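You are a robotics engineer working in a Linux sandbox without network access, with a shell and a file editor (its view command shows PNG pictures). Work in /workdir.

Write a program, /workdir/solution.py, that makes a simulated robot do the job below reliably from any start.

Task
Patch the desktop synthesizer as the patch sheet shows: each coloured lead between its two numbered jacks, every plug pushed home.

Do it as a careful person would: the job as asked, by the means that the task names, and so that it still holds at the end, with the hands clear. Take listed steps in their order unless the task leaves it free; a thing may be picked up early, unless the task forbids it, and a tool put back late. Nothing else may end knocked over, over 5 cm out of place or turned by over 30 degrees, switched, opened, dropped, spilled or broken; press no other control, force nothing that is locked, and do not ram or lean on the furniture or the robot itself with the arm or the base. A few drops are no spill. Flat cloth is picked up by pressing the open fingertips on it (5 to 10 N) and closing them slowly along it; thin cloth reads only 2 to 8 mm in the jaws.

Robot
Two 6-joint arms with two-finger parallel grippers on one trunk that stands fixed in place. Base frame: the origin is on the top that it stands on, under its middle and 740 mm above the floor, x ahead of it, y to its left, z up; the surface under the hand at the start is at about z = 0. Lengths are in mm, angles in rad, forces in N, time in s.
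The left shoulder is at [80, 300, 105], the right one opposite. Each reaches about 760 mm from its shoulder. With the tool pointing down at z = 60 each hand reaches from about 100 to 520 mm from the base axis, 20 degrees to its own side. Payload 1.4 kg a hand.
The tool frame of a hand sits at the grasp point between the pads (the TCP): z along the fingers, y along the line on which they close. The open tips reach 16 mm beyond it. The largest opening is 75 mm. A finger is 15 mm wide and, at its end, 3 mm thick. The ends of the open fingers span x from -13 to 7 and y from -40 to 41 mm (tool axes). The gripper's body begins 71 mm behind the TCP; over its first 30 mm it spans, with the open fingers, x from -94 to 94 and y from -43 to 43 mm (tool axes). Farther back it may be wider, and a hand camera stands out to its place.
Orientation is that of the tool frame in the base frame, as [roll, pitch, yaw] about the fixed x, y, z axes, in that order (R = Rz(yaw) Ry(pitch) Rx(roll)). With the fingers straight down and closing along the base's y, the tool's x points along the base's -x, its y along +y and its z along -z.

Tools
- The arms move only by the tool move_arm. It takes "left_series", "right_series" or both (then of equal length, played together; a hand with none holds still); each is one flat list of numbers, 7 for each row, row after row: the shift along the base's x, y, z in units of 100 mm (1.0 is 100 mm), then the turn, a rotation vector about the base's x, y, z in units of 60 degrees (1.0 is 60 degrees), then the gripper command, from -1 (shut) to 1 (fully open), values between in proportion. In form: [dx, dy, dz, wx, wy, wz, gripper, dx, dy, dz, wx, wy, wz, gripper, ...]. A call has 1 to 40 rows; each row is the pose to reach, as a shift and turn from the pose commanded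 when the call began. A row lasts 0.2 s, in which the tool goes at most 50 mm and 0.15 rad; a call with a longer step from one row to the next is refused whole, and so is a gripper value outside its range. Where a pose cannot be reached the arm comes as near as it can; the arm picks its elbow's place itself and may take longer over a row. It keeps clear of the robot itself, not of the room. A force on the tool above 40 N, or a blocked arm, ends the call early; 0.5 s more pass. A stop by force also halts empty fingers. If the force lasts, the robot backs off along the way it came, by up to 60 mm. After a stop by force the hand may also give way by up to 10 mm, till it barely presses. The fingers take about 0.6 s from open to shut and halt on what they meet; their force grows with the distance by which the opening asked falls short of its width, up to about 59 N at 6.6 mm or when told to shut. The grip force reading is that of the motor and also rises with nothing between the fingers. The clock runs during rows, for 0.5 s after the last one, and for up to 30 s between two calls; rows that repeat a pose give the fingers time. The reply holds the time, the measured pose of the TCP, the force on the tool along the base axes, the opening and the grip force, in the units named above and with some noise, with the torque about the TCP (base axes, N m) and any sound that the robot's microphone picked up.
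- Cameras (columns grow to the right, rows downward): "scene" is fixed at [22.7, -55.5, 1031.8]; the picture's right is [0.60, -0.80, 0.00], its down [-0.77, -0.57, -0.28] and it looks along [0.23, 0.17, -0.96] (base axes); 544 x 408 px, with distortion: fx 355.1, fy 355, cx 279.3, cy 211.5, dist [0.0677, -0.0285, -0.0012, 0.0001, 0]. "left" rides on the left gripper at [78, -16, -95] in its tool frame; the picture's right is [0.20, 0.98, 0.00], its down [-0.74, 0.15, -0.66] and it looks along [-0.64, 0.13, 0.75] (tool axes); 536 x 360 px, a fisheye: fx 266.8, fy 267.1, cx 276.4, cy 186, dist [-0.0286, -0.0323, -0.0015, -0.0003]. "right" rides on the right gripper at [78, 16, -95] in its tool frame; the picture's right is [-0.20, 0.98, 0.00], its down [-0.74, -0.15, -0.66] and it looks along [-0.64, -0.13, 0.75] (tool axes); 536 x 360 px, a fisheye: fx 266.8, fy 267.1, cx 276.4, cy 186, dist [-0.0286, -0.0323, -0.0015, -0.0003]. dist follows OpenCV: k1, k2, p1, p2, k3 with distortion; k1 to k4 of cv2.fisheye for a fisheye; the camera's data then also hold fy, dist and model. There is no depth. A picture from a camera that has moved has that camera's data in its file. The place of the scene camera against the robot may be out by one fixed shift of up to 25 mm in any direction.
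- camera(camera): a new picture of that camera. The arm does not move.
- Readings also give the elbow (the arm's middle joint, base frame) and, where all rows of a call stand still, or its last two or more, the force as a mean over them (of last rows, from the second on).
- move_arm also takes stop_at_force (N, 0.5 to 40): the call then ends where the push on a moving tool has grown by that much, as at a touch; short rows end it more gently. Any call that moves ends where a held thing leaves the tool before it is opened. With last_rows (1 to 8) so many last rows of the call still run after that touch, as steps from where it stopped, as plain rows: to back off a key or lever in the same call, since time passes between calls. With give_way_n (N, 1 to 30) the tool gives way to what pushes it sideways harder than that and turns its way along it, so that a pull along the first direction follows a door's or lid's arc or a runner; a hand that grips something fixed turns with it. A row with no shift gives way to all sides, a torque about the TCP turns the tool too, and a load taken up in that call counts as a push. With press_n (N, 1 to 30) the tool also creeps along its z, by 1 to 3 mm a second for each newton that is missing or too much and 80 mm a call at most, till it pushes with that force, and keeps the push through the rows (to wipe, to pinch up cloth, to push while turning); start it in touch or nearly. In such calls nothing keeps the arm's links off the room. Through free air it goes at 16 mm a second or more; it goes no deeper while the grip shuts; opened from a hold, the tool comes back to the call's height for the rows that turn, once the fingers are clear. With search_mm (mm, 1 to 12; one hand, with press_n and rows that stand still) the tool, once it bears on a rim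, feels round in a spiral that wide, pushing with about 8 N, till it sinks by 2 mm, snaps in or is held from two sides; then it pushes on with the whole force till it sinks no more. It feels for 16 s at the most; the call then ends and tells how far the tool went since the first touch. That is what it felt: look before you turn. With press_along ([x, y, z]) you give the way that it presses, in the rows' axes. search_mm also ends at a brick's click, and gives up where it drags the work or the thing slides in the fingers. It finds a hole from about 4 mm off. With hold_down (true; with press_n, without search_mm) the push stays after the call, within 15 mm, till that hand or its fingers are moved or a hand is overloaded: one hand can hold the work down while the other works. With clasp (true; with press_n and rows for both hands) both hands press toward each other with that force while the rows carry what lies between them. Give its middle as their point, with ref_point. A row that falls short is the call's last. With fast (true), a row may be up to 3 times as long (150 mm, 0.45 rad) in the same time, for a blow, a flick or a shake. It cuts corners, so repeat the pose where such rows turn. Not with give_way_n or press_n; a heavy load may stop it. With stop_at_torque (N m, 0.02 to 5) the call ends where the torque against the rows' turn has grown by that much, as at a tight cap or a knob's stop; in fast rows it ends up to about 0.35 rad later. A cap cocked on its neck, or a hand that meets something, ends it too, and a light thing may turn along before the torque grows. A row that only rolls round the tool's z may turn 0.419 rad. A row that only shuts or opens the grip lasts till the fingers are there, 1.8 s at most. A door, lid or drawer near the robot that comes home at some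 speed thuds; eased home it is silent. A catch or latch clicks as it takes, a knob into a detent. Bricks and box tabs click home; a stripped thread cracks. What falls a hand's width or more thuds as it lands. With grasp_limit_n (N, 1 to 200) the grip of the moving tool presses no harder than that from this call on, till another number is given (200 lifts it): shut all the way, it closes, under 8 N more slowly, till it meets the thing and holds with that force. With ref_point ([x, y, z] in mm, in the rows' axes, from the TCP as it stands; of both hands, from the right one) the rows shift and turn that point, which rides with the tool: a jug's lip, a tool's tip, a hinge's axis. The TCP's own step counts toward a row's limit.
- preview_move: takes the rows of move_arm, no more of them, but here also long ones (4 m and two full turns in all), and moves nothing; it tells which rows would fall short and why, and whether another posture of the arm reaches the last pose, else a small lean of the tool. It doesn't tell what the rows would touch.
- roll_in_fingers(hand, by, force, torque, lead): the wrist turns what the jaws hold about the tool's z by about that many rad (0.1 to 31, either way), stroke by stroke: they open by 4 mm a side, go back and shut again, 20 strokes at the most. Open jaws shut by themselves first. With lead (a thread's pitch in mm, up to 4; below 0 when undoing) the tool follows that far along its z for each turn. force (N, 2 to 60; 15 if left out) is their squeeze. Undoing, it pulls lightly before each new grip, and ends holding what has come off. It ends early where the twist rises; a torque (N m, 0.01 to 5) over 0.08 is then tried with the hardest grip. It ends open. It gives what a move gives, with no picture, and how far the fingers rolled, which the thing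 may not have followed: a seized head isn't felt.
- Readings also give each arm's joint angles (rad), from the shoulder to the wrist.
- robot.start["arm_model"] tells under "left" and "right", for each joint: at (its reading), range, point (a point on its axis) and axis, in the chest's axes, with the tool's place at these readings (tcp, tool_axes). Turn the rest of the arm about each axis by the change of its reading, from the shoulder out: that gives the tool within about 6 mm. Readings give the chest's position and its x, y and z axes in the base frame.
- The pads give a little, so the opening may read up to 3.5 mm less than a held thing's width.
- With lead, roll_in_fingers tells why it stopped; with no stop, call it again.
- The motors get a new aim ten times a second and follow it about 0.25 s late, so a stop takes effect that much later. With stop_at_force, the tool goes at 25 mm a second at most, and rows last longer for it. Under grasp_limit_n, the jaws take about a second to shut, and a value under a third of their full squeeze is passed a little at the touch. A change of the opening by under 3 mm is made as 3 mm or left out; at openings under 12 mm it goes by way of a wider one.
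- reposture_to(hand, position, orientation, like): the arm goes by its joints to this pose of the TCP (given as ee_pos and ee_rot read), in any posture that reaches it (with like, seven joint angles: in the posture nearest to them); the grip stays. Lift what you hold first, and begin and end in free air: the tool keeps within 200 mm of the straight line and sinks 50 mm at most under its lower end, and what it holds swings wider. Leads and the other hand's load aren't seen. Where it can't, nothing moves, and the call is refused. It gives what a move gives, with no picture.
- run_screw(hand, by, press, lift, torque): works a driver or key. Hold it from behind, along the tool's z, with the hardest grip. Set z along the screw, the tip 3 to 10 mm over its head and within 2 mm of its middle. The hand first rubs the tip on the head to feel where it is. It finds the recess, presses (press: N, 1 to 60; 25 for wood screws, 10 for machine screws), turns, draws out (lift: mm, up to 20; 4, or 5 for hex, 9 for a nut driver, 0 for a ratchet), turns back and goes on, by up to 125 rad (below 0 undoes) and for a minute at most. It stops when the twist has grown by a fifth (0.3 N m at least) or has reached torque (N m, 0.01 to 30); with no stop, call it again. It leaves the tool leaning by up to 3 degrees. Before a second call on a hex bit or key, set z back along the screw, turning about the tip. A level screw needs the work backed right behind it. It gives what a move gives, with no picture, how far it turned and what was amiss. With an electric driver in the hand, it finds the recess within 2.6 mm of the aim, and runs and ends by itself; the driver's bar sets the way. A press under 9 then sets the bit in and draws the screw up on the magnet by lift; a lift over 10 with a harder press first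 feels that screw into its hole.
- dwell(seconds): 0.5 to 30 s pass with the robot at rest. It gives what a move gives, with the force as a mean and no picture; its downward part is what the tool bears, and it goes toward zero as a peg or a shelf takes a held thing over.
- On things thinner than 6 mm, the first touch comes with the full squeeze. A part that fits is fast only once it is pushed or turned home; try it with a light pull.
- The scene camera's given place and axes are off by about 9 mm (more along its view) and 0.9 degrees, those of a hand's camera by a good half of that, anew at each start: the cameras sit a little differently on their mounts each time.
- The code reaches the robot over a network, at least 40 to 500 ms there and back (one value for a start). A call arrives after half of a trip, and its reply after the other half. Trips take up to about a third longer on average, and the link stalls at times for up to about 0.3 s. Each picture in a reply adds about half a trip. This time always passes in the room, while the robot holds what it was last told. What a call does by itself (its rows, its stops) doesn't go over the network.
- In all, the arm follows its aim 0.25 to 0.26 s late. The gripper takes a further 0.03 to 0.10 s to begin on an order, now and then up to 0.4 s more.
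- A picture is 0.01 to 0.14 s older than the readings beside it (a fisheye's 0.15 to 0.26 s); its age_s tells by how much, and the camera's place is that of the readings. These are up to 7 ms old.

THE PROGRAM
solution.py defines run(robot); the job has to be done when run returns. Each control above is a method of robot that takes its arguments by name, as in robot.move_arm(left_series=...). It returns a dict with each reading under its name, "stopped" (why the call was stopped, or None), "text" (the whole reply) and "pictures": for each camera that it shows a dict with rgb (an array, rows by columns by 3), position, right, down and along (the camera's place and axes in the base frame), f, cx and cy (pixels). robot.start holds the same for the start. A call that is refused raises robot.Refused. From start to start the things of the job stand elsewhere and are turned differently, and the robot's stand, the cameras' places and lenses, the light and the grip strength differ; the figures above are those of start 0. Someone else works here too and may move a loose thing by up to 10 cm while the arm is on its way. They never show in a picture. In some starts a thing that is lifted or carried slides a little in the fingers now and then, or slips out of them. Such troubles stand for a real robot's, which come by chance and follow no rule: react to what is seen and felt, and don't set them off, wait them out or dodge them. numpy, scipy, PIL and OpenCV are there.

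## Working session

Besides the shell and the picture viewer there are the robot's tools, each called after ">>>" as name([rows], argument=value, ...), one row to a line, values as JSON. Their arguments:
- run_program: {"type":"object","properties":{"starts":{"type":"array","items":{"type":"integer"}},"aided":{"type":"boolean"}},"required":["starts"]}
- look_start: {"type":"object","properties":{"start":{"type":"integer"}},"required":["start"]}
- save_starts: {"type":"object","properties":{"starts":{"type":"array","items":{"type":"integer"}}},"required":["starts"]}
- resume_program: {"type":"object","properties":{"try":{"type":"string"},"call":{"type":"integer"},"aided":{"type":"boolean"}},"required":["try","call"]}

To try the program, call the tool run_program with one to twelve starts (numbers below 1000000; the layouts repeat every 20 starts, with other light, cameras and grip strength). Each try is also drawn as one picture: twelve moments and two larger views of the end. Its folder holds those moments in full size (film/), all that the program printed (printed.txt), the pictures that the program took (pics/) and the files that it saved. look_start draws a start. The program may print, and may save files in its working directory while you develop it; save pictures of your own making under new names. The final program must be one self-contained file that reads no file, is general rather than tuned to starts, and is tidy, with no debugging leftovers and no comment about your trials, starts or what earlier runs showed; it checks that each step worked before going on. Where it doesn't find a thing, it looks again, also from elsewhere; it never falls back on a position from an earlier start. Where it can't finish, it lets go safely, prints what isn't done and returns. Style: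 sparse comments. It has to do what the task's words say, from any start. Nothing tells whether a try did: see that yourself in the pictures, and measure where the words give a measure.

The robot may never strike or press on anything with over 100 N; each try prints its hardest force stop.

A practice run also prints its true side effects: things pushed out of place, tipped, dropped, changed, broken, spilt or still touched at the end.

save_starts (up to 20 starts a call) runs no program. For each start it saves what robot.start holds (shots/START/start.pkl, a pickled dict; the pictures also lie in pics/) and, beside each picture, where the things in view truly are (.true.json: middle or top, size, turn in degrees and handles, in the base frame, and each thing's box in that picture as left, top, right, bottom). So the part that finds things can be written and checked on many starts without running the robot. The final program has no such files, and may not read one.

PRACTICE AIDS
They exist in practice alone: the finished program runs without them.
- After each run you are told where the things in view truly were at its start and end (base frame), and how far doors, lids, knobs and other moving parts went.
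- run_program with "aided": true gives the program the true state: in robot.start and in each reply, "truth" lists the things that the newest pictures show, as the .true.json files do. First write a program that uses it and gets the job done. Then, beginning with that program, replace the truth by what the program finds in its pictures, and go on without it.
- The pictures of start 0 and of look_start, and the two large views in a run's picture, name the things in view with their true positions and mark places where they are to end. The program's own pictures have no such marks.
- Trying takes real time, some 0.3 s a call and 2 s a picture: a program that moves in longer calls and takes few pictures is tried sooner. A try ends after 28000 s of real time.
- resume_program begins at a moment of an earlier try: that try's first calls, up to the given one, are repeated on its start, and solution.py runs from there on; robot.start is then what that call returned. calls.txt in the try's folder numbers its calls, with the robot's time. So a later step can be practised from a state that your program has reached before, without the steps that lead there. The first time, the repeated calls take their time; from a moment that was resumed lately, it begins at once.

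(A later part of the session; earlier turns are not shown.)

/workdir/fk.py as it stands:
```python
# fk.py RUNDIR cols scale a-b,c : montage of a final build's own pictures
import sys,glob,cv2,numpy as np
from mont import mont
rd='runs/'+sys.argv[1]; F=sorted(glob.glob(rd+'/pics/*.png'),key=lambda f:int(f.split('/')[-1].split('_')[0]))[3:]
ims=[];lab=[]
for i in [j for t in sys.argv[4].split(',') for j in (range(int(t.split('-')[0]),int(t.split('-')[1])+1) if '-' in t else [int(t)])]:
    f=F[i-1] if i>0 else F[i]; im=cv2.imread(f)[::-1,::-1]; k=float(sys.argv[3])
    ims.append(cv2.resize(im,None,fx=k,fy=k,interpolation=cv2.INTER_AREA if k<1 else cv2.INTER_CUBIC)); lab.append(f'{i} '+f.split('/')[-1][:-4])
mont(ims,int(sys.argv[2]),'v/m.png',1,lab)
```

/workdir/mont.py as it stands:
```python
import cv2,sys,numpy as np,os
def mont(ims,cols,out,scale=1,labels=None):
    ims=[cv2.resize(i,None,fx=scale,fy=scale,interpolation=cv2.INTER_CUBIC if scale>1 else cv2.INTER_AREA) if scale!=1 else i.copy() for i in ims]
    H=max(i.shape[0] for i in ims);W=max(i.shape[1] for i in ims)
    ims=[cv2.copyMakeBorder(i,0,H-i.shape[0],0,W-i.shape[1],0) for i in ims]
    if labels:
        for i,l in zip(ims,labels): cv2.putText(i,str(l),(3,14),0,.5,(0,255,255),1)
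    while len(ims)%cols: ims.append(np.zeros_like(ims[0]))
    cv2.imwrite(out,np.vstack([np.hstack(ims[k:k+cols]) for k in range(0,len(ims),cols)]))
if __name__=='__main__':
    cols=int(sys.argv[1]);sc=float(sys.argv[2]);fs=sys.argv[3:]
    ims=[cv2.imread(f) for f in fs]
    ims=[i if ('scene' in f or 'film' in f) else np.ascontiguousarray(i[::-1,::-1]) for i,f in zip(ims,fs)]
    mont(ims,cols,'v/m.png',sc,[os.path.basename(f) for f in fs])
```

View /workdir/v/m.png

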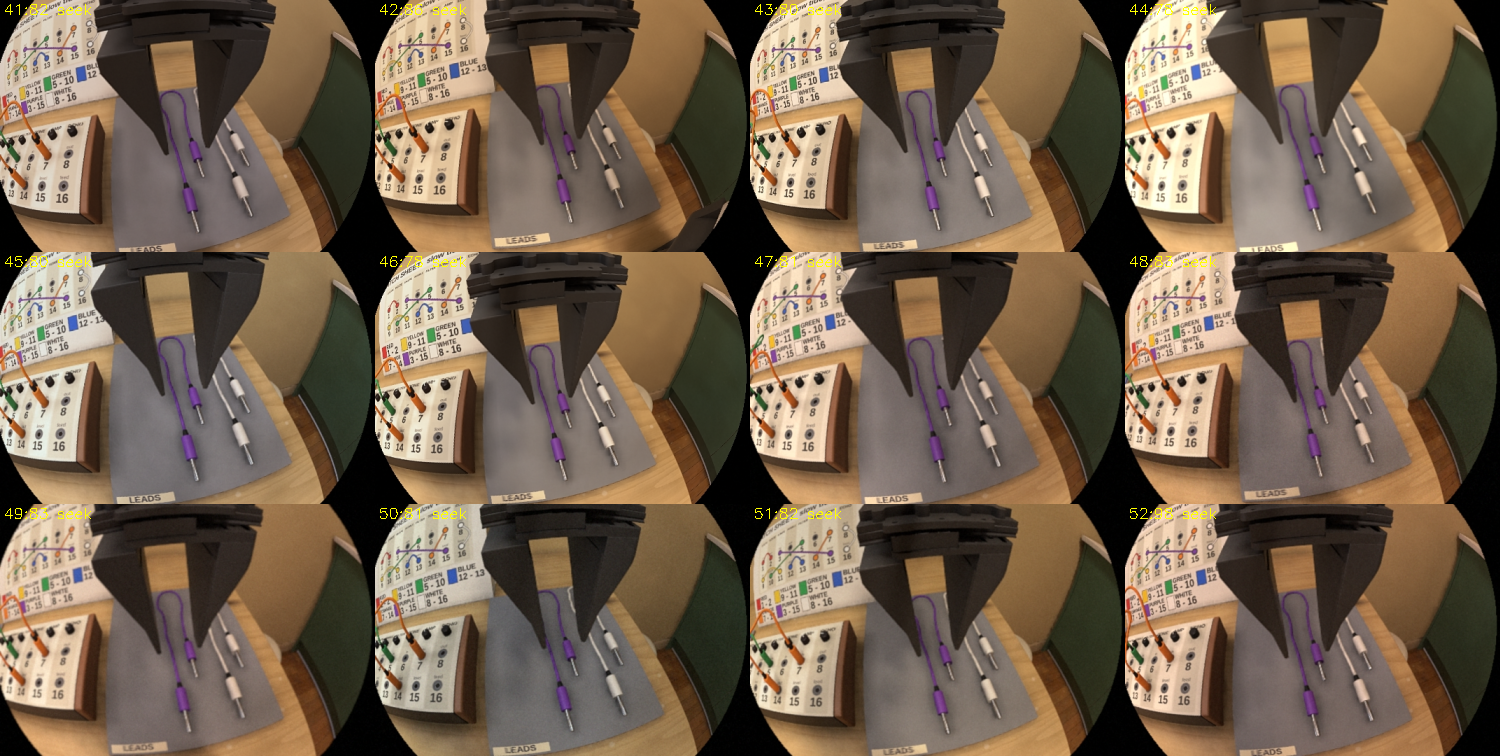

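```bash
cd /workdir && for s in 41 45 46 47 48 49 50 51; do m=$(awk '/PICK blue 12/{f=1} f&&/pic .* hover/{print $3; exit}' runs/021_start$s/log.txt); echo -n "$s:$m "; done > /tmp/sel; python pk.py 021 4 0.7 nomark $(cat /tmp/sel); cp v/m.png v/m1.png;  for s in 62 64 66 71 72 61 63 69; do m=$(awk '/PICK blue 12/{f=1} f&&/pic .* hover/{print $3; exit}' runs/022_start$s/log.txt); echo -n "$s:$m "; done > /tmp/sel; python pk.py 022 4 0.7 nomark $(cat /tmp/sel); python -c "
import cv2,numpy as np
cv2.imwrite('v/m.png',np.vstack([cv2.imread('v/m1.png'),cv2.imread('v/m.png')]))"
```

```text
(no output)
```

View /workdir/v/m.png

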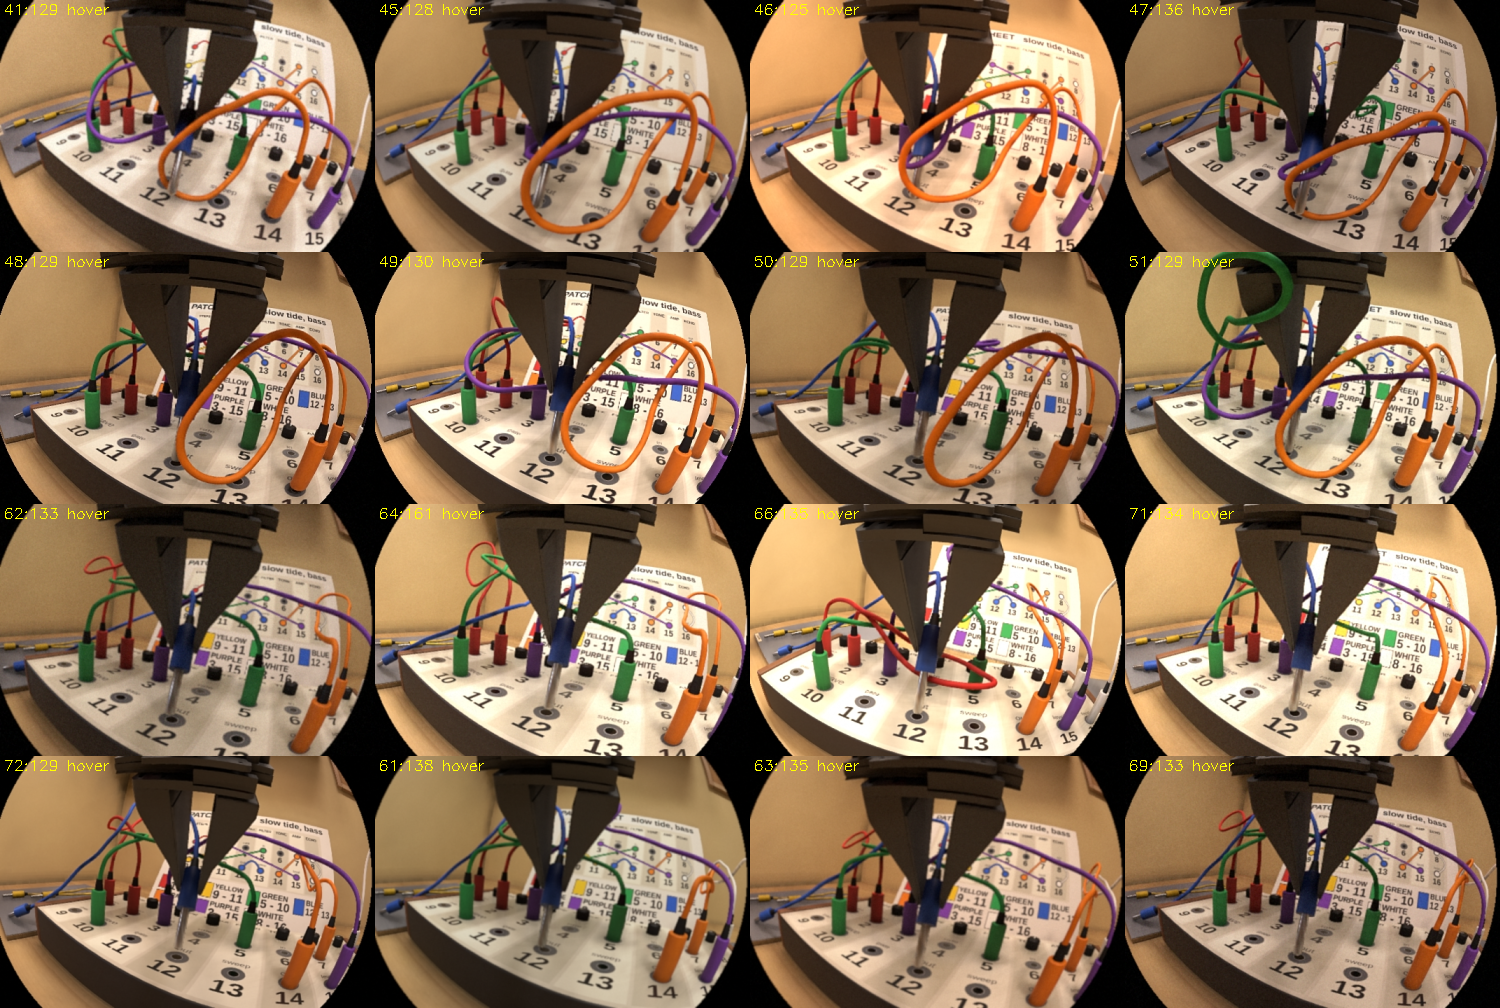

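```bash
cd /workdir && for s in 62 64 66 67 71 72; do m=$(awk '/PICK orange 7/{f=1} f&&/pic .* show/{print $3; exit}' runs/022_start$s/log.txt);  n=$(awk '/PICK orange 7/{f=1} f&&/pic .* hover/{print $3; exit}' runs/022_start$s/log.txt); echo -n "$s:$m,$n "; done > /tmp/sel; python pk.py 022 4 0.7 nomark $(cat /tmp/sel); cp v/m.png v/m1.png; python fk.py 023_start73 4 0.7 52-55;  python -c "
import cv2,numpy as np
cv2.imwrite('v/m.png',np.vstack([cv2.imread('v/m1.png'),cv2.imread('v/m.png')]))"; for s in 62 64 66 67 71 72; do echo == $s; awk '/PICK orange 7/{f=1} f&&/near|grasp|held|touched|landed|SETB/{print} /IN orange 7|SETB/{if(f)exit}' runs/022_start$s/log.txt | sed -e 's/  */ /g' | cut -c1-110 | head -9; done
```

```text
== 62
[261.6] grasp [78. -4. 2.3]
[265.8] pic 47 r near
[268.1] pic 48 r near
[268.1] near [ 298.6 -162.8 14.1] 41 -2 0.91 1
[268.1] grasp [77. -8. 0.]
[276.3] pic 49 r held
[276.3] held slant 76.36 side -1.00 reach 19.89 grip [-0.2 -0.1 8.8] clear 0.80 trust 0.80
[282.4] held slant 87.64 side 5.12 reach 17.55 grip [-0.5 -1.2 12.8] clear 0.96 trust 0.96
[285.4] touched slant 77.83 reach 16.51
== 64
[235.2] grasp [80.6 -4. 0. ]
[238.8] pic 46 r near
[240.8] pic 47 r near
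[240.8] near [ 346.8 -159.8 14.5] 41 -1 0.89 2
[240.8] grasp [81. -4. 0.]
[248.4] pic 48 r held
[248.4] held slant 80.70 side -0.87 reach 19.58 grip [-0.6 -0.6 10.6] clear 0.93 trust 0.93
[253.8] held slant 81.25 side -0.50 reach 19.59 grip [-0.6 -0.6 10.4] clear 0.64 trust 0.64
[256.7] touched slant 82.11 reach 19.72
== 66
[255.3] grasp [66.3 -4. 0. ]
[260.0] pic 49 r near
[260.0] near [ 269.6 -292.2 23.6] 64 16 0.82 17
[260.0] grasp [64.2 -4. 0.7]
[267.9] pic 50 r held
[267.9] held slant 64.10 side 1.51 reach 18.83 grip [ 2.4 -0.4 4. ] clear 1.00 trust 1.00
[274.2] held slant 19.32 side -6.53 reach 12.58 grip [ 0.2 -2.4 9.4] clear 1.00 trust 1.00
[279.1] held slant 67.35 side 2.34 reach 18.55 grip [ 1.7 -0.6 4.7] clear 0.98 trust 0.98
[284.1] held slant 67.63 side 1.56 reach 18.67 grip [ 1.5 -0.3 5.1] clear 1.00 trust 1.00
== 67
[555.1] grasp [ 72.7 -12. 0.6]
[559.9] pic 83 r near
[562.6] pic 84 r near
[562.6] near [ 328.9 -206.5 13.9] 39 -4 0.86 1
[562.6] grasp [77. -8. 0.]
[572.0] pic 85 r held
[572.0] held slant 77.00 side -0.08 reach 20.55 grip [-0.8 -0.8 11.1] clear 0.95 trust 0.95
[578.7] held slant 77.08 side -0.07 reach 20.63 grip [-0.8 -0.6 11.2] clear 0.91 trust 0.91
[581.9] touched slant 74.36 reach 20.63
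== 71
[321.6] grasp [64.8 -4. 0. ]
[327.5] pic 48 r near
[327.5] near [ 276.6 -296. 26.5] 63 16 0.86 19
[327.5] grasp [68.4 0. 0.2]
[337.1] pic 49 r held
[337.1] held slant 68.59 side -0.03 reach 17.92 grip [2.6 0. 2. ] clear 0.91 trust 0.91
[344.9] held slant 68.39 side 0.44 reach 17.94 grip [ 2.5 -0.3 2.3] clear 0.98 trust 0.98
[348.3] touched slant 70.26 reach 18.10
[352.6] held slant 70.11 side 0.34 reach 18.31 grip [ 2.6 -0.1 1.5] clear 0.94 trust 0.94
== 72
[302.6] grasp [75. -8. 0.]
[308.3] pic 48 r near
[308.3] near [ 311.2 -301.8 24. ] 67 19 0.85 14
[308.3] grasp [61.3 -4. 0. ]
[317.3] pic 49 r held
[317.3] held slant 62.04 side -0.07 reach 17.67 grip [1.7 0.6 5.9] clear 0.89 trust 0.89
[324.7] held slant 61.76 side 0.52 reach 17.69 grip [1.8 0.3 5.7] clear 0.75 trust 0.75
[328.0] touched slant 61.09 reach 17.75
[332.0] held slant 61.29 side 0.39 reach 17.67 grip [2.1 0.3 5.2] clear 0.88 trust 0.88
```

View /workdir/v/m.png

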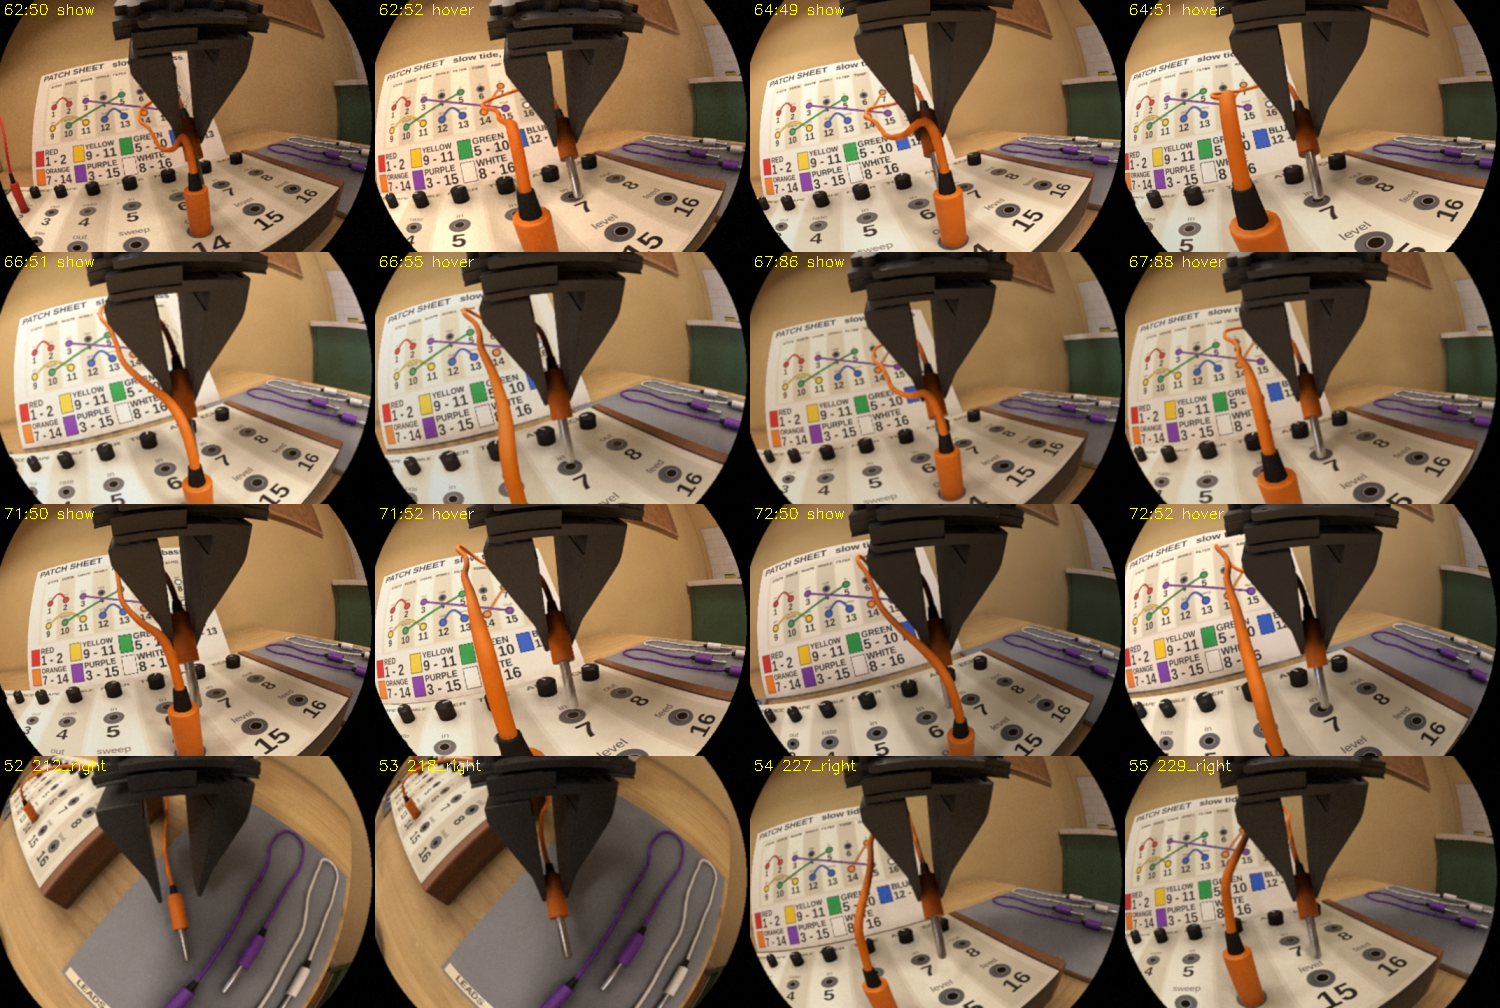

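```bash
cd /workdir && python fk.py 023_start74 5 0.58 63-92
```

```text
(no output)
```

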